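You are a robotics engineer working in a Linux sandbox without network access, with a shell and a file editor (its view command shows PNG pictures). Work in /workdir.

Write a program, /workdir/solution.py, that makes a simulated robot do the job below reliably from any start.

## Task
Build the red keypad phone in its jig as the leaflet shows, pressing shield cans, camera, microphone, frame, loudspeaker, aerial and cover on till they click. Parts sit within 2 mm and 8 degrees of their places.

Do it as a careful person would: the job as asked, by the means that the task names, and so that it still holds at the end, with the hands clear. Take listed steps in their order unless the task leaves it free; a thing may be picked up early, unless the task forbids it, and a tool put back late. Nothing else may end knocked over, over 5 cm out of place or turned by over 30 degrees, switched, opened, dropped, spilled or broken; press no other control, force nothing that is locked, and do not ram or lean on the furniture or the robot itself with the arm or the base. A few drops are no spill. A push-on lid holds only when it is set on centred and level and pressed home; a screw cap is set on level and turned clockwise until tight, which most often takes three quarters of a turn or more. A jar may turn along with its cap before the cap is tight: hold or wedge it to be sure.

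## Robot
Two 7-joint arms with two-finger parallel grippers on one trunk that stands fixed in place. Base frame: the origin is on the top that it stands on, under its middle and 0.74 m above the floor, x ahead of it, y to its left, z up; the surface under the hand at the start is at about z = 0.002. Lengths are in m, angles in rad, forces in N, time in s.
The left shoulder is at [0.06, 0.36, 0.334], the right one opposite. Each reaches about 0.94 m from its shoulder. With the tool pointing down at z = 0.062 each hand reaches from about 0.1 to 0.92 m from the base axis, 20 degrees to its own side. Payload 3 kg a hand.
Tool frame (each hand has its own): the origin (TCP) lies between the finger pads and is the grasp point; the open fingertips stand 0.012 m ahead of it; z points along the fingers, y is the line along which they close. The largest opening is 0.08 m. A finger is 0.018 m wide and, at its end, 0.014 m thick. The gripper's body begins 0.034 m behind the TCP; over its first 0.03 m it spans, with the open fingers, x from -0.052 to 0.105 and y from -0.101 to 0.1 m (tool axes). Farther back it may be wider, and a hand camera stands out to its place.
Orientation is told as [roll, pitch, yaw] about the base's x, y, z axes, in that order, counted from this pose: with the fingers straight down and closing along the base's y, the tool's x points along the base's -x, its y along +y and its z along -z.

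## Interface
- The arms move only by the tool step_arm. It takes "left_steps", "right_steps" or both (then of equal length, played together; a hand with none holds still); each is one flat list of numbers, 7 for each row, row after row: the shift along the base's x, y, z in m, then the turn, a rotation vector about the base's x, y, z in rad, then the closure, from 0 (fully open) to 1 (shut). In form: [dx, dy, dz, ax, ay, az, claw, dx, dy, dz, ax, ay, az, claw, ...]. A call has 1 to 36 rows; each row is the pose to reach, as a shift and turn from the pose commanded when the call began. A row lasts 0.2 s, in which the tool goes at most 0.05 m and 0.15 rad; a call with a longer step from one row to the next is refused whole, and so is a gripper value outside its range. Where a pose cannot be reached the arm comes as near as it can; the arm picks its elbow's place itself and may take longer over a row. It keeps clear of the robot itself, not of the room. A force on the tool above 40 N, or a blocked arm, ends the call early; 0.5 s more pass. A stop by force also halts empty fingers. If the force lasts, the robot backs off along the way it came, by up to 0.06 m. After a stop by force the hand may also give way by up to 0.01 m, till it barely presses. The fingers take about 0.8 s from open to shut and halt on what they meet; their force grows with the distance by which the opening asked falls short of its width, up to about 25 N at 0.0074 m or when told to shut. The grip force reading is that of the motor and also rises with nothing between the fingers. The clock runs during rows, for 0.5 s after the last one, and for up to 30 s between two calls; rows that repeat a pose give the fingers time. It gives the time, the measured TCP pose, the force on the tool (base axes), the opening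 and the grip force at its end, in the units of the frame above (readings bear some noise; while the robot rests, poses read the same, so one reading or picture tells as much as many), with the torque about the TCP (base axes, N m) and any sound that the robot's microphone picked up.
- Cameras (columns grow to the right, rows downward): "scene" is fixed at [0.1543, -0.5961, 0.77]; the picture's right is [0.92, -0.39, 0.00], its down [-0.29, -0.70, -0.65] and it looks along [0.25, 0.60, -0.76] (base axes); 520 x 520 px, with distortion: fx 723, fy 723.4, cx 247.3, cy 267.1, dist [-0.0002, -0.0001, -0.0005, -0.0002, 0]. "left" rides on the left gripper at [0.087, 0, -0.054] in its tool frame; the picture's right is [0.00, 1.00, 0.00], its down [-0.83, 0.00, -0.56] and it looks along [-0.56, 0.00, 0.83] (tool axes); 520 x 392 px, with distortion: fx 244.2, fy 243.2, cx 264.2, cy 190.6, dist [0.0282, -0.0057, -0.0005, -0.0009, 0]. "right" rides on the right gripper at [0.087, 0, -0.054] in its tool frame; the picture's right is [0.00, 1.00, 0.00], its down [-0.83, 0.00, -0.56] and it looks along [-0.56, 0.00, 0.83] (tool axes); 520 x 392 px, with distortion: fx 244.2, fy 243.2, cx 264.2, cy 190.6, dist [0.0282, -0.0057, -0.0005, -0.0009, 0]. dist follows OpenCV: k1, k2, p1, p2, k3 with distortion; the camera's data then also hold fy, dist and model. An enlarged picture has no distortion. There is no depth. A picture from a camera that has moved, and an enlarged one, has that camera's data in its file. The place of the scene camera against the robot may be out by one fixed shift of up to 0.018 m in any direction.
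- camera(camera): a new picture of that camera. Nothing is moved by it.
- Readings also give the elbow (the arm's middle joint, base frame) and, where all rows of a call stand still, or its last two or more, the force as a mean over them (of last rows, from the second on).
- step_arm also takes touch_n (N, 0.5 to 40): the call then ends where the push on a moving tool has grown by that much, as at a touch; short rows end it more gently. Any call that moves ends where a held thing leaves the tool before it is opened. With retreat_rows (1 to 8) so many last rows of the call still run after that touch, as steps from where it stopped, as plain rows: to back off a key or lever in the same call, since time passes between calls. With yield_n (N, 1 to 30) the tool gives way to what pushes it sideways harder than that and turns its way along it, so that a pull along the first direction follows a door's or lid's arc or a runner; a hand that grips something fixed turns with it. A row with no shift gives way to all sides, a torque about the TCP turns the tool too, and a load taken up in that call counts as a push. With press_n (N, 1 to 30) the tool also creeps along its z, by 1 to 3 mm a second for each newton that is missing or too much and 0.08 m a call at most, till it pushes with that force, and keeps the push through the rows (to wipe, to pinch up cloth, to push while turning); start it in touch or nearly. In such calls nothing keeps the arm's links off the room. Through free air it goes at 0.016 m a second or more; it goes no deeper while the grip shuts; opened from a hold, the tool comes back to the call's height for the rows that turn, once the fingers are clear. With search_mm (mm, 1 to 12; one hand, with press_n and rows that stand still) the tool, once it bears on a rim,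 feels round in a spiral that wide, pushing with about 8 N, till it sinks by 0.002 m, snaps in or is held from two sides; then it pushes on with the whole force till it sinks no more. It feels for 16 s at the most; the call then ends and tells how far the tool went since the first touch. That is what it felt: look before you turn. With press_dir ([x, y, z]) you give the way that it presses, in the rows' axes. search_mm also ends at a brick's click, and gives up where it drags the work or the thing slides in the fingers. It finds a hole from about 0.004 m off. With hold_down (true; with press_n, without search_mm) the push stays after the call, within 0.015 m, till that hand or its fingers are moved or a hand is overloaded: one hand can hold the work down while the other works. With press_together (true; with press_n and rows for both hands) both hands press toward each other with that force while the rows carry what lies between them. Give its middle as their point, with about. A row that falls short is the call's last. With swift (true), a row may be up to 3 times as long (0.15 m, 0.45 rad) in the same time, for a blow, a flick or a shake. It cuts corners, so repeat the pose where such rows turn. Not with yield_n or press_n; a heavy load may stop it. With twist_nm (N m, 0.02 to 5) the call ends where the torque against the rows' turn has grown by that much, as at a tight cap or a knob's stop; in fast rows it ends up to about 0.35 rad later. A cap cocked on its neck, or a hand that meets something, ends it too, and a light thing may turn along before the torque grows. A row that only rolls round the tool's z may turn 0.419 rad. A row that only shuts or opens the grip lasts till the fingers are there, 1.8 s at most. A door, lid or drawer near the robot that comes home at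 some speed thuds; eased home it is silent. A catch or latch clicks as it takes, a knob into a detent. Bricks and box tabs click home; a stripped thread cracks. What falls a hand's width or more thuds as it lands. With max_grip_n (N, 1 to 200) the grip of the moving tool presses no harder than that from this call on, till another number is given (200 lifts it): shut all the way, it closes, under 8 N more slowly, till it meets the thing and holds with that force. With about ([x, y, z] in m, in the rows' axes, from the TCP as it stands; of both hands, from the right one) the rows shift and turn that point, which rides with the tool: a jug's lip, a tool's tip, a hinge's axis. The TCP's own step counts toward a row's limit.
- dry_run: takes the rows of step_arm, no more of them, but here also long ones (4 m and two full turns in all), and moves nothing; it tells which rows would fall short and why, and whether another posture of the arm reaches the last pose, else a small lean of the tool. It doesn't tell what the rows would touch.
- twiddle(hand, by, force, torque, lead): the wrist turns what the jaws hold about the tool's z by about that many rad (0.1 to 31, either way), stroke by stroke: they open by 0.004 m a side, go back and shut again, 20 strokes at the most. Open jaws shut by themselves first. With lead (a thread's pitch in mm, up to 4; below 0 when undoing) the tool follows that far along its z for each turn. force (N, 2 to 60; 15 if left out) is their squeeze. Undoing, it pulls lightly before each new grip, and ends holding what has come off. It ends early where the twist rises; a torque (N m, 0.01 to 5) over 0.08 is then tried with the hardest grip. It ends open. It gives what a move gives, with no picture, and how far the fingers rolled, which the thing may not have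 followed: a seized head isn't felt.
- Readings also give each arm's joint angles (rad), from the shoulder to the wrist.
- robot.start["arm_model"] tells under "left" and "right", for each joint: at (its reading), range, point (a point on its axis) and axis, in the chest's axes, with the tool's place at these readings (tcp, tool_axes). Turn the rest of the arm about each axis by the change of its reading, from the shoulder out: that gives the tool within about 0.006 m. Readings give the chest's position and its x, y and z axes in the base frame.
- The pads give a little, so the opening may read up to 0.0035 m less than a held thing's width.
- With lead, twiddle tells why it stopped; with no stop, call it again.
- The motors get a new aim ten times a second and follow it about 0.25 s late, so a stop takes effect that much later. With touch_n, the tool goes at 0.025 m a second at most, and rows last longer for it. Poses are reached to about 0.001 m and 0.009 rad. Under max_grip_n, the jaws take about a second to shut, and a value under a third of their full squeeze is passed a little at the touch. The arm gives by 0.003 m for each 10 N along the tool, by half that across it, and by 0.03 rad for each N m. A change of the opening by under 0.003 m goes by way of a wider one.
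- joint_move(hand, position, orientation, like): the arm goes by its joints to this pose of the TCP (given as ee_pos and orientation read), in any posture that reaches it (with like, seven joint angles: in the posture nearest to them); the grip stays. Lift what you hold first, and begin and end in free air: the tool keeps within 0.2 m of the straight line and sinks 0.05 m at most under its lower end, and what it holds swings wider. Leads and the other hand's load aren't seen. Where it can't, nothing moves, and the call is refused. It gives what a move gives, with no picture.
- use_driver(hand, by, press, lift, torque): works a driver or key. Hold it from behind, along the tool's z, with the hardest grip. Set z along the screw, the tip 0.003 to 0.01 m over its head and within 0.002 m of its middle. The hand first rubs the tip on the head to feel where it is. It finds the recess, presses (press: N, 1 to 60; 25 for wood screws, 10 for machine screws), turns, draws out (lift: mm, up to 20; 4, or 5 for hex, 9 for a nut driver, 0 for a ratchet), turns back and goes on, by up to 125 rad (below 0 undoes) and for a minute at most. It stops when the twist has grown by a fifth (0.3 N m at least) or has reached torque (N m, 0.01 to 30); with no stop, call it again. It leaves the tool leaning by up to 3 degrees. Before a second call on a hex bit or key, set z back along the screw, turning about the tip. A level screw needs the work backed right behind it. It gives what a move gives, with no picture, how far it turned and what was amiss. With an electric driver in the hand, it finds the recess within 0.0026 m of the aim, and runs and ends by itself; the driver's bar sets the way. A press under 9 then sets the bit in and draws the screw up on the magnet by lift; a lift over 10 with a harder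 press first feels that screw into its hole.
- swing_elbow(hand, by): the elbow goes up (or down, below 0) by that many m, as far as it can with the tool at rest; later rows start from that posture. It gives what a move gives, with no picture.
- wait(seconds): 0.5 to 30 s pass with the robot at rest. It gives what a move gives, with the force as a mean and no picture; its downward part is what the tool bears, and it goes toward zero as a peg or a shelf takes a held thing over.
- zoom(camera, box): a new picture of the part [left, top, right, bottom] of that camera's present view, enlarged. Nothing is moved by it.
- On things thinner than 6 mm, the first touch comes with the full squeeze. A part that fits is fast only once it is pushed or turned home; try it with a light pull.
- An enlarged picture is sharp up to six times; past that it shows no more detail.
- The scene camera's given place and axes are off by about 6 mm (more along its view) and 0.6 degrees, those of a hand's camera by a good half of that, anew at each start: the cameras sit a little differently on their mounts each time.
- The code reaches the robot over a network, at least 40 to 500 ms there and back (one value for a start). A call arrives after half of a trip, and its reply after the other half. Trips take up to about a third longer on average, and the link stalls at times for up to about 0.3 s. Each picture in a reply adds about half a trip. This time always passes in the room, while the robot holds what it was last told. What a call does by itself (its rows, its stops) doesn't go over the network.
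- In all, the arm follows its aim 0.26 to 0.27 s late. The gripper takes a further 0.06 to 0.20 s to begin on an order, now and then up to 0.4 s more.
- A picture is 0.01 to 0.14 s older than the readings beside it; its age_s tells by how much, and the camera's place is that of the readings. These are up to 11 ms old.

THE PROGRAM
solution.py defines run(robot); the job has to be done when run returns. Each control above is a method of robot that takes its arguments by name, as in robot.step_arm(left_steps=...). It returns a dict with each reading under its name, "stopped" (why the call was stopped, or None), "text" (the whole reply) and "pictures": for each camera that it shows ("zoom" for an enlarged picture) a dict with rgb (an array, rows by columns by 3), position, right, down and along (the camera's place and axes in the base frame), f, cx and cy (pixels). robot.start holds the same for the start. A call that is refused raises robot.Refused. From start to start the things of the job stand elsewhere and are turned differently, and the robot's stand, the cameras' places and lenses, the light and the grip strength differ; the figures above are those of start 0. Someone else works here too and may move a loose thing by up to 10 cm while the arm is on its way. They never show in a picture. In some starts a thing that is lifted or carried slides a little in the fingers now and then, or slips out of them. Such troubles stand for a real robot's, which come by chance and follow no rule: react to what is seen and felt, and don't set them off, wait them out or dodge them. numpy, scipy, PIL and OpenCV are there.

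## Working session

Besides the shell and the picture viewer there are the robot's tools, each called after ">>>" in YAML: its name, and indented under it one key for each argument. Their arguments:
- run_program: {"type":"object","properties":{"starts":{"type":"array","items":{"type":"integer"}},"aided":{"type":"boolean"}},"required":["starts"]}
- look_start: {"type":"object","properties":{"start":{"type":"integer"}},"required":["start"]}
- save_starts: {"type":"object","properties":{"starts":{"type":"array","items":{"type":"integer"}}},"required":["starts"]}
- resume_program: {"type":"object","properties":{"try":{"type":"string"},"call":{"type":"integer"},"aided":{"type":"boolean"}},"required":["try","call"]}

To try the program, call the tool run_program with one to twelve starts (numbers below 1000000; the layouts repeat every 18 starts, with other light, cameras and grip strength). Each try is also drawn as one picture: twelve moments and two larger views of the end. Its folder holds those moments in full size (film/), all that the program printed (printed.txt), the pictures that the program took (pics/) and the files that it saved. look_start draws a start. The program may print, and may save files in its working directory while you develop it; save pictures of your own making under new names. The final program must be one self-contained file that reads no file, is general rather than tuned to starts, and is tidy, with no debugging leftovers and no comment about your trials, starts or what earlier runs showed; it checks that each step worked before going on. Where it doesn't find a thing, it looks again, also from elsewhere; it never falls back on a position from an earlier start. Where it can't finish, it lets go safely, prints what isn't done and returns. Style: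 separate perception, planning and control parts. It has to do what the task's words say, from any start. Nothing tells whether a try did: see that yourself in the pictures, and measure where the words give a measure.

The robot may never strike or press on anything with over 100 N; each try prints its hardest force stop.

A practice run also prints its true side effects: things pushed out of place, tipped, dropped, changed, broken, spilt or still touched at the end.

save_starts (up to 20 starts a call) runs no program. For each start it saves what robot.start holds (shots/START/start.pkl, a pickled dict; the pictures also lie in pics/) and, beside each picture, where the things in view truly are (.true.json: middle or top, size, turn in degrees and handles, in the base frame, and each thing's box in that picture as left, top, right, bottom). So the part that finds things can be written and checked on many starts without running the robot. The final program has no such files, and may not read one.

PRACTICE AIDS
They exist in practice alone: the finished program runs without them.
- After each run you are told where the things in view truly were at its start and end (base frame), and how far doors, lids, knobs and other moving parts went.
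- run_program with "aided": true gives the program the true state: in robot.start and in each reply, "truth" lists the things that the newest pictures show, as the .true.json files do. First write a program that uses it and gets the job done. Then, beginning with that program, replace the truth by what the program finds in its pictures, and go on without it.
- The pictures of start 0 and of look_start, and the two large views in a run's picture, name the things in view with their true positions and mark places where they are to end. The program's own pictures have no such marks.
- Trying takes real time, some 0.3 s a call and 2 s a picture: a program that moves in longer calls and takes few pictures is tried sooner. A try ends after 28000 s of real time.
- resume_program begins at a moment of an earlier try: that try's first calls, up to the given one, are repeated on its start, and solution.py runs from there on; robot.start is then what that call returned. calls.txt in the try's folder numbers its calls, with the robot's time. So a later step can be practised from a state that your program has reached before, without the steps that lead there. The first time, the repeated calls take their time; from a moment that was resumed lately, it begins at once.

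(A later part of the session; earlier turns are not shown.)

>>> run_program:
  starts: [2,5,6,7,8,9]
  aided: true

```text
start 2: the program ran to its end; ended at 1144 s after 1123 calls; force stops 0; side effects: none; picture: runs/041_start2/film.png
truly, at the start (base frame, m): front shell middle [0.45, 0.524, 0.004], turned 90.0 degrees; keypad middle [0.308, 0.24, 0.015], turned -87.0 degrees; display middle [0.308, 0.32, 0.015], turned -94.0 degrees; earpiece middle [0.291, 0.003, 0.015], turned -91.0 degrees; circuit board middle [0.308, 0.402, 0.015], turned -88.0 degrees; vibration motor middle [0.243, -0.088, 0.015], turned -91.0 degrees; earphone jack middle [0.243, -0.132, 0.016], turned -91.0 degrees; torch module middle [0.197, 0.006, 0.016], turned -91.0 degrees; sim card middle [0.195, -0.12, 0.013], turned -91.0 degrees; phone battery middle [0.405, -0.091, 0.006], turned 70.0 degrees; large shield can middle [0.375, 0.2, 0.006], turned 179.0 degrees; small shield can middle [0.289, -0.091, 0.012], turned -91.0 degrees; phone camera middle [0.289, -0.133, 0.016], turned -91.0 degrees; inner frame middle [0.443, 0.187, 0.005], turned -15.0 degrees; round loudspeaker middle [0.244, -0.039, 0.016], turned -91.0 degrees; aerial middle [0.196, -0.056, 0.015], turned -91.0 degrees
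truly, at the end (base frame, m): front shell middle [0.315, 0.12, 0.016], turned -90.0 degrees; circuit board middle [0.315, 0.12, 0.019], turned -90.0 degrees; large shield can middle [0.344, 0.129, 0.02], turned -90.0 degrees; inner frame middle [0.315, 0.12, 0.022], turned -90.0 degrees; back cover middle [0.315, 0.12, 0.025], turned -90.0 degrees; microscope head middle [0.315, -0.635, 0.054], turned -6.0 degrees; focus bracket middle [0.36, -0.756, 0.025], turned -84.0 degrees
back cover 431.74 27.10 2.00 yaw -4.9 tilt 0.0 direct ('right', 0, 'cost 2.6 open 59 turn 0', '0.00 0.00 16.30 yaw -90.0 tilt 0.0')
   steep ['0.77'] -0.03 0.07 0.00 yaw -0.1 tilt 0.0
   found 431.93 27.11 1.72 yaw -4.8 tilt 0.4 sup 0.92 like 1.00
the back cover cannot be pinned down
 -- try back cover None call 1006 real 925
  plan back cover 431.70 26.96 2.00 yaw -4.9 tilt 0.0 direct ('right', 0, 'cost 2.6 open 59 turn 0', '0.00 0.00 16.30 yaw -90.0 tilt 0.0')
   steep ['0.13', '0.01'] -0.34 -10.06 0.00 yaw -179.9 tilt 0.0
   found 430.36 16.44 1.17 yaw 175.1 tilt 1.6 sup 0.39 like 0.85
  plan back cover 431.70 26.96 2.00 yaw -4.9 tilt 0.0 direct ('right', 0, 'cost 2.6 open 59 turn 0', '0.00 0.00 16.30 yaw -90.0 tilt 0.0')
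   steep ['0.77'] -0.03 0.17 0.00 yaw -0.0 tilt 0.0
   found 431.98 27.11 1.57 yaw -4.8 tilt 0.4 sup 0.92 like 1.00
  plan back cover 431.61 26.94 2.00 yaw -4.9 tilt 0.0 direct ('right', 0, 'cost 2.5 open 59 turn 0', '0.00 0.00 16.30 yaw -90.0 tilt 0.0')
   before grip [-0.07 -0.17  0.  ] sup 0.87 F -0.7
   held [0.35 0.28 0.35] [-0.   -0.    0.38] sup 0.84 w 53.80
    low 4 floor 50
   held [-0.11 -0.28 -0.24] [-0.2   0.33 -0.09] sup 0.85 w 53.80
   held [ 0.06 -0.    0.02] [-0.42  0.93  0.14] sup 0.84 w 53.80
    low 3 floor 50
   held [-0.06  0.18  0.4 ] [-0.06 -0.7  -0.15] sup 0.91 w 53.80
   release at [0. 0. 0.] F -0.2
the right hand meets something
 -- try back cover None call 1056 real 971
  plan back cover 431.82 26.53 2.30 yaw -5.2 tilt 0.0 direct ('right', 0, 'cost 5.3 open 59 turn 0', '0.00 0.00 16.30 yaw 90.0 tilt 0.0')
   steep ['0.44', '0.03'] -0.09 0.28 -0.00 yaw 0.5 tilt 0.0
   found 431.94 26.85 2.15 yaw -4.7 tilt 0.5 sup 0.91 like 0.99
  plan back cover 432.00 26.90 2.00 yaw -4.7 tilt 0.0 direct ('right', 0, 'cost 5.4 open 59 turn 0', '0.00 0.00 16.30 yaw 90.0 tilt 0.0')
   before grip [-0.04  0.23  0.  ] sup 0.84 F 0.5
   held [ 0.06  0.13 -0.07] [ 0.21 -0.03  0.09] sup 0.81 w 53.90
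    low 1 floor 50
   held [-0.16  0.13 -0.17] [ 0.2   0.09 -0.16] sup 0.81 w 53.90
   release at [-0. -0.  0.] F 1.9
   RESULT back cover [-0.36 -0.23  0.67] [ 0.4   0.11 -0.03] misfit 0.46 1.16 sup 0.87 like 0.99
    press z 32.10 F 0.9 []
    press z 31.90 F 2.0 []
      heard snap at call 1110 step_arm
    press z 31.00 F 2.9 ['snap']
   RESULT back cover [-0.06 -0.74  0.26] [-0.15 -0.37  0.03] misfit 0.75 0.60 sup 0.85 like 0.99
The phone is built.
sounds ['snap', 'snap', 'snap', 'snap', 'snap', 'snap', 'snap', 'snap'] clock 1143.9

start 5: the program ran to its end; ended at 1201 s after 844 calls; force stops 0; side effects: none; picture: runs/041_start5/film.png
truly, at the start (base frame, m): front shell middle [0.429, 0.303, 0.006], turned 15.0 degrees; keypad middle [0.242, 0.151, 0.015], turned -78.0 degrees; display middle [0.23, 0.23, 0.015], turned -85.0 degrees; earpiece middle [0.33, -0.128, 0.015], turned -88.0 degrees; circuit board middle [0.218, 0.311, 0.015], turned -79.0 degrees; vibration motor middle [0.288, -0.222, 0.015], turned -88.0 degrees; earphone jack middle [0.289, -0.265, 0.016], turned -88.0 degrees; torch module middle [0.236, -0.13, 0.016], turned -88.0 degrees; sim card middle [0.241, -0.256, 0.013], turned -88.0 degrees; phone battery middle [0.43, -0.266, 0.006], turned -170.0 degrees; large shield can middle [0.318, 0.12, 0.006], turned -166.0 degrees; small shield can middle [0.334, -0.222, 0.012], turned -88.0 degrees; phone camera middle [0.335, -0.264, 0.016], turned -88.0 degrees; microphone middle [0.284, -0.126, 0.014], turned -88.0 degrees; inner frame middle [0.44, 0.125, 0.005], turned -19.0 degrees; round loudspeaker middle [0.286, -0.172, 0.016], turned -88.0 degrees
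truly, at the end (base frame, m): front shell middle [0.315, 0.02, 0.016], turned -90.0 degrees; circuit board middle [0.315, 0.02, 0.019], turned -90.0 degrees; vibration motor middle [0.335, 0.006, 0.024], turned -90.0 degrees; earphone jack middle [0.289, -0.265, 0.016], turned -88.0 degrees; torch module middle [0.236, -0.13, 0.016], turned -88.0 degrees; sim card middle [0.293, 0.019, 0.021], turned -90.0 degrees; phone battery middle [0.43, -0.266, 0.006], turned -170.0 degrees; phone camera middle [0.365, 0.02, 0.021], turned -91.0 degrees; inner frame middle [0.315, 0.02, 0.022], turned -90.0 degrees; round loudspeaker middle [0.341, 0.028, 0.025], turned -90.0 degrees; aerial middle [0.26, 0.02, 0.024], turned -88.0 degrees; back cover middle [0.447, -0.077, 0.008], turned -4.0 degrees; pillar middle [0.395, -0.445, 0.086], turned -90.0 degrees; gooseneck light middle [0.335, -0.454, 0.048], turned -90.0 degrees; gooseneck light middle [0.275, -0.454, 0.048], turned -90.0 degrees; microscope base middle [0.345, -0.595, 0.019], turned -90.0 degrees
ilt 0.0
   found 293.46 19.71 21.17 yaw -89.8 tilt 0.8 sup 0.83 like 0.92
  plan SIM card 293.79 19.67 20.30 yaw -89.9 tilt 0.0 aside None
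there is no way to grip the SIM card
 -- try SIM card true [293  20  21] yaw -90.0 tilt 0 call 787 real 919
  plan SIM card 293.79 19.67 20.30 yaw -89.9 tilt 0.0 aside None
   steep ['0.78', '0.07', '0.06'] 0.04 -0.30 0.00 yaw 0.0 tilt 0.0
   found 293.37 19.65 21.21 yaw -89.9 tilt 0.6 sup 0.86 like 0.93
  plan SIM card 293.35 19.65 21.31 yaw -89.9 tilt 0.0 aside None
  slide to 296.35 19.65 21.31 yaw -26.9 tilt 0.0
    drag z 21.90 F 0.6
    drag z 21.60 F 3.2
 -- try SIM card true [293  19  21] yaw -90.0 tilt 0 call 799 real 956
  plan SIM card 296.35 19.65 21.31 yaw -26.9 tilt 0.0 aside ('right', 0, 'cost 8.2 open 21 turn 0', '0.00 0.00 12.64 yaw 90.0 tilt 0.0')
   steep ['0.70', '0.06', '0.05'] -2.46 -1.40 -0.00 yaw -62.7 tilt 0.0
   found 293.01 19.40 21.83 yaw -89.7 tilt 0.7 sup 0.72 like 0.95
  plan SIM card 293.00 19.41 21.77 yaw -89.7 tilt 0.0 aside None
  slide to 296.00 19.43 21.77 yaw -26.6 tilt 0.0
    drag z 22.10 F 0.0
    drag z 21.90 F 3.2
 -- try SIM card true [293  19  21] yaw -90.0 tilt 0 call 813 real 982
  plan SIM card 296.00 19.43 21.77 yaw -26.6 tilt 0.0 direct ('right', 0, 'cost 7.5 open 20 turn 0', '0.00 0.00 12.18 yaw -90.0 tilt 0.0')
   steep ['0.81', '0.07', '0.06'] -2.05 -1.59 -0.00 yaw -62.9 tilt 0.0
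   found 293.41 18.82 21.02 yaw -89.6 tilt 2.1 sup 0.83 like 0.81
  plan SIM card 293.31 18.59 20.30 yaw -89.5 tilt 0.0 aside None
there is no way to grip the SIM card
 -- try SIM card true [293  19  21] yaw -90.0 tilt 0 call 821 real 1016
  plan SIM card 293.31 18.59 20.30 yaw -89.5 tilt 0.0 aside None
   steep ['0.78', '0.07', '0.06'] -0.69 0.61 0.00 yaw -0.1 tilt 0.0
   found 293.82 19.29 20.80 yaw -89.6 tilt 0.3 sup 0.81 like 0.93
  plan SIM card 294.20 19.29 20.30 yaw -89.7 tilt 0.0 aside None
there is no way to grip the SIM card
 -- try SIM card true [293  19  21] yaw -90.0 tilt 0 call 827 real 1064
  plan SIM card 294.20 19.29 20.30 yaw -89.7 tilt 0.0 aside None
   steep ['0.74', '0.08', '0.08'] 0.09 -0.31 0.00 yaw 0.0 tilt 0.0
   found 293.79 19.25 21.21 yaw 90.2 tilt 1.6 sup 0.80 like 0.93
  plan SIM card 293.47 19.30 21.90 yaw 90.1 tilt 0.0 aside None
  slide to 296.47 19.31 21.90 yaw 27.0 tilt 0.0
    drag z 21.80 F 2.1
    drag z 22.00 F 3.0
Not fitted: SIM card, torch, earphone jack, battery, back cover
sounds ['snap', 'snap', 'snap', 'snap', 'snap', 'snap', 'snap'] clock 1201.2

start 6: the program ran to its end; ended at 1156 s after 875 calls; force stops 0; side effects: none; picture: runs/041_start6/film.png
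truly, at the start (base frame, m): front shell middle [0.448, 0.298, 0.006], turned 145.0 degrees; keypad middle [0.279, 0.132, 0.015], turned -85.0 degrees; display middle [0.276, 0.212, 0.015], turned -92.0 degrees; earpiece middle [0.301, -0.118, 0.015], turned -88.0 degrees; circuit board middle [0.272, 0.294, 0.015], turned -86.0 degrees; vibration motor middle [0.257, -0.211, 0.015], turned -88.0 degrees; earphone jack middle [0.259, -0.255, 0.016], turned -88.0 degrees; torch module middle [0.207, -0.119, 0.016], turned -88.0 degrees; sim card middle [0.21, -0.245, 0.013], turned -88.0 degrees; phone battery middle [0.188, 0.0, 0.005], turned -140.0 degrees; large shield can middle [0.353, 0.184, 0.006], turned -15.0 degrees; small shield can middle [0.303, -0.212, 0.012], turned -88.0 degrees; phone camera middle [0.305, -0.254, 0.016], turned -88.0 degrees; inner frame middle [0.422, 0.127, 0.005], turned 7.0 degrees; round loudspeaker middle [0.256, -0.161, 0.016], turned -88.0 degrees; aerial middle [0.208, -0.181, 0.015], turned -88.0 degrees
truly, at the end (base frame, m): front shell middle [0.315, 0.02, 0.016], turned -90.0 degrees; keypad middle [0.277, 0.02, 0.014], turned -90.0 degrees; circuit board middle [0.315, 0.019, 0.019], turned -90.0 degrees; vibration motor middle [0.335, 0.005, 0.024], turned -93.0 degrees; earphone jack middle [0.259, -0.255, 0.016], turned -88.0 degrees; torch module middle [0.207, -0.119, 0.016], turned -88.0 degrees; sim card middle [0.293, 0.02, 0.021], turned -89.0 degrees; phone battery middle [0.188, 0.0, 0.005], turned -140.0 degrees; inner frame middle [0.315, 0.02, 0.022], turned -90.0 degrees; round loudspeaker middle [0.341, 0.028, 0.025], turned -90.0 degrees; aerial middle [0.261, 0.02, 0.024], turned -90.0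 degrees; back cover middle [0.427, -0.059, 0.008], turned -28.0 degrees
2.67 -0.95 0.00 yaw 63.2 tilt 0.0
   found 292.64 19.91 21.16 yaw -88.9 tilt 1.6 sup 0.74 like 0.93
  plan SIM card 292.47 20.46 20.30 yaw -89.5 tilt 0.0 aside None
there is no way to grip the SIM card
 -- try SIM card true [293  20  21] yaw -89.0 tilt 0 call 813 real 890
  plan SIM card 292.47 20.46 20.30 yaw -89.5 tilt 0.0 aside None
   steep ['0.77', '0.07', '0.04'] 0.63 0.42 0.00 yaw 0.6 tilt 0.0
   found 292.74 19.87 21.37 yaw -88.9 tilt 0.2 sup 0.81 like 0.98
  plan SIM card 292.75 19.87 21.36 yaw -88.9 tilt 0.0 aside None
  slide to 295.75 19.93 21.36 yaw -151.9 tilt 0.0
    drag z 22.10 F 4.0
    drag z 22.10 F 0.0
 -- try SIM card true [293  20  21] yaw -89.0 tilt 0 call 825 real 925
  plan SIM card 295.75 19.93 21.36 yaw -151.9 tilt 0.0 direct ('right', 0, 'cost 10.0 open 20 turn 0', '0.00 0.00 12.54 yaw -90.0 tilt 0.0')
   steep ['0.49', '0.03', '0.03'] 3.23 -1.73 0.00 yaw 63.0 tilt 0.0
   found 292.20 20.01 21.15 yaw -89.1 tilt 3.6 sup 0.73 like 0.88
  plan SIM card 292.20 20.01 21.15 yaw -89.1 tilt 3.6 aside None
  slide to 293.68 21.53 21.15 yaw -20.3 tilt 0.0
    drag z 21.80 F 5.1
    drag z 21.80 F 3.2
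 -- try SIM card true [293  20  21] yaw -89.0 tilt 0 call 839 real 980
  plan SIM card 293.68 21.53 21.15 yaw -20.3 tilt 0.0 aside ('right', 0, 'cost 12.3 open 20 turn 0', '0.00 0.00 12.85 yaw 90.0 tilt 0.0')
   steep ['0.83', '0.08', '0.07'] 0.01 -1.94 0.00 yaw -68.5 tilt 0.0
   found 293.00 19.60 21.98 yaw -88.7 tilt 0.8 sup 0.84 like 0.98
  plan SIM card 293.00 19.59 22.01 yaw -88.9 tilt 0.0 aside None
  slide to 296.00 19.65 22.01 yaw -25.8 tilt 0.0
    drag z 21.90 F 1.4
    drag z 21.80 F 2.2
 -- try SIM card true [293  20  21] yaw -89.0 tilt 0 call 853 real 1008
  plan SIM card 296.00 19.65 22.01 yaw -25.8 tilt 0.0 direct ('right', 0, 'cost 6.8 open 20 turn 0', '0.00 0.00 11.94 yaw -90.0 tilt 0.0')
   steep ['0.83', '0.07', '0.05'] -2.68 -1.32 -0.00 yaw -63.0 tilt 0.0
   found 292.96 19.52 21.30 yaw -89.0 tilt 2.8 sup 0.82 like 0.70
  plan SIM card 296.00 19.65 22.01 yaw -25.8 tilt 0.0 direct ('right', 0, 'cost 6.8 open 20 turn 0', '0.00 0.00 11.94 yaw -90.0 tilt 0.0')
   steep ['0.83', '0.07'] -2.66 -1.14 -0.00 yaw -62.9 tilt 0.0
   found 293.19 19.73 21.32 yaw -88.8 tilt 1.2 sup 0.84 like 0.98
  plan SIM card 293.95 19.43 20.30 yaw -88.8 tilt 0.0 aside None
there is no way to grip the SIM card
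Not fitted: SIM card, torch, earphone jack, battery, back cover
sounds ['snap', 'snap', 'snap', 'snap', 'snap', 'snap', 'snap'] clock 1155.8

start 7: the program ran to its end; ended at 847 s after 575 calls; force stops 0; side effects: none; picture: runs/041_start7/film.png
truly, at the start (base frame, m): front shell middle [0.423, 0.701, 0.006], turned 90.0 degrees; display middle [0.205, 0.594, 0.015], turned -120.0 degrees; earpiece middle [0.364, 0.31, 0.015], turned -100.0 degrees; circuit board middle [0.241, 0.668, 0.015], turned -114.0 degrees; vibration motor middle [0.303, 0.227, 0.015], turned -100.0 degrees; earphone jack middle [0.295, 0.184, 0.016], turned -100.0 degrees; torch module middle [0.272, 0.328, 0.016], turned -100.0 degrees; sim card middle [0.25, 0.204, 0.013], turned -100.0 degrees; phone battery middle [0.438, 0.218, 0.006], turned 12.0 degrees; large shield can middle [0.142, 0.276, 0.001], turned 36.0 degrees; small shield can middle [0.348, 0.217, 0.012], turned -100.0 degrees; phone camera middle [0.341, 0.176, 0.016], turned -100.0 degrees; microphone middle [0.319, 0.322, 0.014], turned -100.0 degrees; inner frame middle [0.382, 0.562, 0.005], turned 15.0 degrees; round loudspeaker middle [0.311, 0.276, 0.016], turned -100.0 degrees; aerial middle [0.261, 0.267, 0.015], turned -100.0 degrees
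truly, at the end (base frame, m): front shell middle [0.315, 0.42, 0.016], turned -90.0 degrees; earpiece middle [0.37, 0.42, 0.015], turned -90.0 degrees; circuit board middle [0.315, 0.42, 0.019], turned -90.0 degrees; vibration motor middle [0.303, 0.227, 0.015], turned -100.0 degrees; earphone jack middle [0.295, 0.184, 0.016], turned -100.0 degrees; torch module middle [0.272, 0.328, 0.016], turned -100.0 degrees; sim card middle [0.25, 0.204, 0.013], turned -100.0 degrees; phone battery middle [0.438, 0.218, 0.006], turned 12.0 degrees; large shield can middle [0.142, 0.276, 0.001], turned 36.0 degrees; small shield can middle [0.344, 0.407, 0.02], turned -90.0 degrees; phone camera middle [0.341, 0.176, 0.016], turned -100.0 degrees; microphone middle [0.319, 0.322, 0.014], turned -100.0 degrees; inner frame middle [0.382, 0.562, 0.005], turned 15.0 degrees; round loudspeaker middle [0.311, 0.276, 0.016], turned -100.0 degrees; aerial middle [0.261, 0.267, 0.015], turned -100.0 degrees; back cover middle [0.454, 0.362, 0.008], turned 0.0 degrees
6.0 tilt 0 call 467 real 692
  plan large shield can 142.10 275.92 -0.00 yaw -143.5 tilt 0.0 aside None
   steep ['0.55'] 0.07 -0.18 -0.00 yaw 180.0 tilt 0.0
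   found 141.96 276.05 -0.06 yaw -143.4 tilt 0.3 sup 0.83 like 1.00
  plan large shield can 142.06 276.02 -0.00 yaw -143.5 tilt 0.0 aside None
there is no way to grip the large shield can
 -- try large shield can true [142 276   1] yaw 36.0 tilt 0 call 475 real 711
  plan large shield can 142.06 276.02 -0.00 yaw -143.5 tilt 0.0 aside None
   steep ['0.54'] 0.11 0.03 -0.00 yaw 180.0 tilt 0.0
   found 141.99 275.91 0.04 yaw -143.5 tilt 0.1 sup 0.82 like 1.00
  plan large shield can 141.90 275.92 0.00 yaw -143.5 tilt 0.0 aside None
there is no way to grip the large shield can
 -- try large shield can true [142 276   1] yaw 36.0 tilt 0 call 483 real 732
  plan large shield can 141.90 275.92 0.00 yaw -143.5 tilt 0.0 aside None
   steep ['0.56'] -0.40 -0.01 -0.00 yaw -180.0 tilt 0.0
   found 142.02 276.20 -0.30 yaw -143.6 tilt 0.1 sup 0.80 like 1.00
  plan large shield can 142.12 275.78 -0.00 yaw -143.5 tilt 0.0 aside None
there is no way to grip the large shield can
 -- try large shield can true [142 276   1] yaw 36.0 tilt 0 call 491 real 757
  plan large shield can 142.12 275.78 -0.00 yaw -143.5 tilt 0.0 aside None
   steep ['0.55'] -0.22 -0.39 -0.00 yaw 179.8 tilt 0.0
   found 141.84 276.39 -0.54 yaw -143.5 tilt 0.2 sup 0.83 like 1.00
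  plan large shield can 142.38 275.84 -0.00 yaw -143.6 tilt 0.0 aside None
there is no way to grip the large shield can
 -- try large shield can true [142 276   1] yaw 36.0 tilt 0 call 499 real 776
  plan large shield can 142.38 275.84 -0.00 yaw -143.6 tilt 0.0 aside None
   steep ['0.57'] 0.05 -0.37 -0.00 yaw -180.0 tilt 0.0
   found 142.01 276.13 -0.16 yaw -143.6 tilt 0.1 sup 0.80 like 1.00
  plan large shield can 142.03 275.88 0.00 yaw -143.5 tilt 0.0 aside None
there is no way to grip the large shield can
 -- try large shield can true [142 276   1] yaw 36.0 tilt 0 call 507 real 792
  plan large shield can 142.03 275.88 0.00 yaw -143.5 tilt 0.0 aside None
   steep ['0.56'] -0.12 -0.20 -0.00 yaw 179.9 tilt 0.0
   found 141.99 276.12 -0.06 yaw -143.5 tilt 0.2 sup 0.84 like 1.00
  plan large shield can 142.02 276.05 0.00 yaw -143.5 tilt 0.0 aside None
there is no way to grip the large shield can
Not fitted: large shield can, microphone, camera, inner frame, aerial, vibration motor, loudspeaker, SIM card, torch, earphone jack, battery, back cover
sounds ['snap'] clock 846.9

start 8: the program ran to its end; ended at 1194 s after 913 calls; force stops 0; side effects: none; picture: runs/041_start8/film.png
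truly, at the start (base frame, m): front shell middle [0.418, 0.218, 0.006], turned -159.0 degrees; keypad middle [0.249, 0.145, 0.015], turned -77.0 degrees; display middle [0.235, 0.223, 0.015], turned -84.0 degrees; earpiece middle [0.322, -0.087, 0.015], turned -89.0 degrees; circuit board middle [0.221, 0.304, 0.015], turned -78.0 degrees; vibration motor middle [0.277, -0.179, 0.015], turned -89.0 degrees; earphone jack middle [0.277, -0.223, 0.016], turned -89.0 degrees; torch module middle [0.228, -0.085, 0.016], turned -89.0 degrees; sim card middle [0.229, -0.211, 0.013], turned -89.0 degrees; phone battery middle [0.429, -0.207, 0.006], turned -78.0 degrees; large shield can middle [0.189, 0.149, 0.007], turned -142.0 degrees; small shield can middle [0.323, -0.18, 0.012], turned -89.0 degrees; phone camera middle [0.323, -0.222, 0.016], turned -89.0 degrees; inner frame middle [0.446, -0.096, 0.005], turned 7.0 degrees; round loudspeaker middle [0.277, -0.129, 0.016], turned -89.0 degrees; aerial middle [0.229, -0.147, 0.015], turned -89.0 degrees
truly, at the end (base frame, m): front shell middle [0.315, 0.02, 0.016], turned -90.0 degrees; back cover middle [0.315, 0.02, 0.025], turned -90.0 degrees; microscope head middle [0.315, -0.735, 0.054], turned -6.0 degrees; gooseneck light middle [0.275, -0.453, 0.048], turned -90.0 degrees; microscope base middle [0.345, -0.595, 0.019], turned -90.0 degrees; pillar middle [0.395, -0.445, 0.086], turned -90.0 degrees; gooseneck light middle [0.335, -0.453, 0.048], turned -90.0 degrees
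; nothing moved
refused it found no way there; nothing moved
   held [ 0.08 -0.02  0.04] [-0.09 -0.38  1.1 ] sup 0.74 w 6.20
   release at [-0.  -0.   0.5] F 0.7
   host inner frame -0.26 -0.29 16.10 yaw 0.4 tilt 0.0
   host front shell -0.19 -0.61 10.00 yaw 0.1 tilt 0.0 sup 0.82 vis 0.17
   RESULT earphone jack [ 0.11 -0.26 -0.01] [ 0.59  0.85 -0.14] misfit 0.33 0.10 sup 0.86 like 0.99
== battery clock 1071.2
 -- try battery true [ 429 -207    6] yaw -78.0 tilt 0 call 814 real 893
  plan battery 428.30 -206.91 2.00 yaw -78.5 tilt 0.0 direct ('right', 0, 'cost 0.4 open 45 turn 0', '0.00 0.00 15.60 yaw 90.0 tilt 0.0')
   steep ['0.55', '0.08', '0.03'] -0.37 0.84 0.00 yaw -0.7 tilt 0.0
   found 429.05 -206.47 2.28 yaw -79.2 tilt 0.7 sup 0.79 like 0.94
  plan battery 429.25 -206.58 2.00 yaw -78.7 tilt 0.0 direct ('right', 0, 'cost 0.4 open 45 turn 0', '0.00 0.00 15.60 yaw 90.0 tilt 0.0')
   before grip [-0.07  0.13  0.  ] sup 0.81 F -0.6
   held [-0.08  0.59 -0.24] [ 0.55 -0.08  0.15] sup 0.84 w 39.10
    low 1 floor 48
   held [ 0.01 -0.07  0.09] [ 0.07  0.12 -0.  ] sup 0.82 w 39.10
   release at [0. 0. 0.] F 1.9
   host inner frame 0.39 -0.55 16.10 yaw 0.1 tilt 0.0
   host front shell 0.35 0.26 10.00 yaw -0.1 tilt 0.0 sup 0.83 vis 0.15
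   RESULT battery [-0.24  0.39  0.61] [ 0.35  0.35 -0.01] misfit 0.43 0.89 sup 0.87 like 0.95
== back cover clock 1121.6
 -- try back cover None call 858 real 934
  plan back cover 488.15 -323.24 2.00 yaw -85.6 tilt 0.0 direct ('right', 0, 'cost 6.1 open 80 turn 0', '-10.50 0.00 16.30 yaw 90.0 tilt 0.0')
   steep ['0.70'] -0.58 0.25 -0.00 yaw 0.0 tilt 0.0
   found 488.47 -322.72 1.81 yaw -85.6 tilt 0.5 sup 0.85 like 0.99
  plan back cover 488.45 -322.76 2.00 yaw -85.7 tilt 0.0 direct ('right', 0, 'cost 6.0 open 80 turn 0', '-10.50 0.00 16.30 yaw 90.0 tilt 0.0')
   before grip [-0.34  0.07 -0.  ] sup 0.74 F -0.1
   held [ 0.18  1.03 -0.34] [ 0.31 -0.3  -0.92] sup 0.75 w 53.50
    low 3 floor 50
   held [-0.16 -0.06  0.05] [0.   0.27 0.13] sup 0.77 w 53.50
   release at [-0. -0.  0.] F 1.4
   RESULT back cover [-0.17 -0.01  0.31] [0.31 0.06 0.33] misfit 0.37 0.68 sup 0.84 like 0.99
    press z 32.20 F 0.2 []
    press z 32.20 F 1.4 []
    press z 32.00 F 2.6 []
      heard snap at call 898 step_arm
    press z 30.90 F 3.3 ['snap']
   RESULT back cover [-0.29 -0.07 -0.42] [0.23 0.03 0.24] misfit 0.44 -0.16 sup 0.83 like 0.97
The phone is built.
sounds ['snap', 'snap', 'snap', 'snap', 'snap', 'snap', 'snap', 'snap'] clock 1193.8

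start 9: the program ran to its end; ended at 1393 s after 1094 calls; force stops 0; side effects: none; picture: runs/041_start9/film.png
truly, at the start (base frame, m): front shell middle [0.509, 0.274, 0.006], turned 5.0 degrees; keypad middle [0.323, 0.146, 0.015], turned -73.0 degrees; display middle [0.304, 0.224, 0.015], turned -80.0 degrees; earpiece middle [0.227, -0.076, 0.015], turned -54.0 degrees; circuit board middle [0.284, 0.303, 0.015], turned -74.0 degrees; vibration motor middle [0.243, -0.177, 0.015], turned -54.0 degrees; earphone jack middle [0.269, -0.213, 0.016], turned -54.0 degrees; torch module middle [0.149, -0.129, 0.016], turned -54.0 degrees; sim card middle [0.223, -0.231, 0.013], turned -54.0 degrees; phone battery middle [0.394, -0.245, 0.006], turned 41.0 degrees; large shield can middle [0.496, 0.057, 0.01], turned -57.0 degrees; small shield can middle [0.282, -0.152, 0.012], turned -54.0 degrees; phone camera middle [0.306, -0.186, 0.016], turned -54.0 degrees; inner frame middle [0.485, 0.099, 0.005], turned -5.0 degrees; round loudspeaker middle [0.214, -0.137, 0.016], turned -54.0 degrees; aerial middle [0.186, -0.179, 0.015], turned -54.0 degrees
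truly, at the end (base frame, m): front shell middle [0.315, 0.02, 0.016], turned -90.0 degrees; large shield can middle [0.344, 0.03, 0.02], turned -90.0 degrees; inner frame middle [0.315, 0.02, 0.022], turned -90.0 degrees; back cover middle [0.315, 0.02, 0.025], turned -90.0 degrees; microscope head middle [0.315, -0.735, 0.054], turned -6.0 degrees; gooseneck light middle [0.275, -0.454, 0.048], turned -90.0 degrees; microscope base middle [0.345, -0.595, 0.019], turned -90.0 degrees; pillar middle [0.395, -0.445, 0.086], turned -90.0 degrees; gooseneck light middle [0.335, -0.454, 0.048], turned -90.0 degrees
 nothing moved
refused it found no way there; nothing moved
   held [-0.05  0.02  0.07] [-2.02  0.33  0.14] sup 0.77 w 6.70
   release at [-0.   -0.    0.73] F 1.0
   host inner frame -0.47 -0.19 16.10 yaw -0.3 tilt 0.0
   host front shell -0.34 -0.08 10.00 yaw -0.3 tilt 0.0 sup 0.86 vis 0.10
   RESULT earphone jack [-0.09  0.52 -0.28] [ 0.19 -0.    0.07] misfit 0.53 -0.26 sup 0.77 like 0.97
== battery clock 1277.8
 -- try battery true [ 394 -245    6] yaw 41.0 tilt 0 call 976 real 1081
  plan battery 393.43 -246.27 2.00 yaw 41.3 tilt 0.0 direct ('right', 0, 'cost 1.0 open 45 turn 0', '0.00 0.00 15.60 yaw 90.0 tilt 0.0')
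   steep ['0.59', '0.08', '0.08'] 0.47 1.03 -0.00 yaw 0.1 tilt 0.0
   found 393.65 -245.02 2.75 yaw 42.0 tilt 1.4 sup 0.71 like 0.91
  plan battery 393.26 -244.37 2.00 yaw 41.5 tilt 0.0 direct ('right', 0, 'cost 0.9 open 45 turn 0', '0.00 0.00 15.60 yaw 90.0 tilt 0.0')
   before grip [-0.67 -0.13  0.  ] sup 0.80 F -0.4
   held [ 0.54  0.45 -0.24] [ 0.41 -0.53 -0.08] sup 0.80 w 39.40
    low 1 floor 48
   held [-0.01 -0.06  0.1 ] [0.14 0.58 0.3 ] sup 0.82 w 39.40
   release at [ 0. -0.  0.] F 1.0
   host inner frame -0.16 -0.29 16.10 yaw -0.3 tilt 0.0
   host front shell -0.06 0.66 10.00 yaw -0.3 tilt 0.0 sup 0.85 vis 0.15
   RESULT battery [-0.13  0.81  0.18] [0.33 0.17 0.27] misfit 0.88 0.40 sup 0.83 like 0.96
== back cover clock 1319.1
 -- try back cover None call 1011 real 1113
  plan back cover 473.35 -48.89 2.00 yaw 15.5 tilt 0.0 direct ('right', 0, 'cost 1.5 open 59 turn 0', '0.00 0.00 16.30 yaw 90.0 tilt 0.0')
   steep ['0.52'] 0.14 -0.16 0.00 yaw -0.1 tilt 0.0
   found 473.58 -48.87 1.74 yaw 15.4 tilt 0.3 sup 0.92 like 0.96
  plan back cover 473.65 -49.06 2.00 yaw 15.4 tilt 0.0 direct ('right', 0, 'cost 1.5 open 59 turn 0', '0.00 0.00 16.30 yaw 90.0 tilt 0.0')
   before grip [-0.21  0.28 -0.  ] sup 0.84 F -0.8
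   held [-0.04  0.43 -0.3 ] [0.26 0.13 0.21] sup 0.83 w 53.70
    low 1 floor 50
   held [-0.01 -0.01 -0.14] [ 0.13 -0.27 -0.26] sup 0.80 w 53.70
   release at [ 0. -0.  0.] F 1.2
   RESULT back cover [ 0.15 -0.24  0.6 ] [ 0.28 -0.19 -0.01] misfit 0.30 0.99 sup 0.87 like 0.99
    press z 32.10 F 0.5 []
    press z 32.00 F 3.2 []
    press z 32.00 F 2.8 []
      heard snap at call 1060 step_arm
    press z 31.00 F 3.6 ['snap']
   RESULT back cover [-0.47 -0.42 -0.26] [ 0.19  0.08 -0.05] misfit 0.66 -0.01 sup 0.86 like 0.94
The phone is built.
sounds ['snap', 'snap', 'snap', 'snap', 'snap', 'snap', 'snap', 'snap'] clock 1392.6
```

```bash
cd /workdir && wc -l src/*.py && ls runs | tail -30
```

```text
   100 src/a_base.py
   266 src/b_models.py
    99 src/b_parts.py
   276 src/c_see.py
   184 src/d_find.py
   190 src/d_survey.py
    95 src/e_kin.py
   222 src/f_plan.py
   286 src/f_task.py
   237 src/g_hand.py
   375 src/h_job.py
  2330 total
034_start6
034_start7
034_start8
035_start4
036_start10
036_start11
036_start12
036_start13
036_start14
036_start15
036_start16
036_start17
036_start4
036_start7
036_start9
037_start4
038_start4
039_start0
040_start1
040_start12
040_start14
040_start15
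040_start3
040_start4
041_start2
041_start5
041_start6
041_start7
041_start8
041_start9
```

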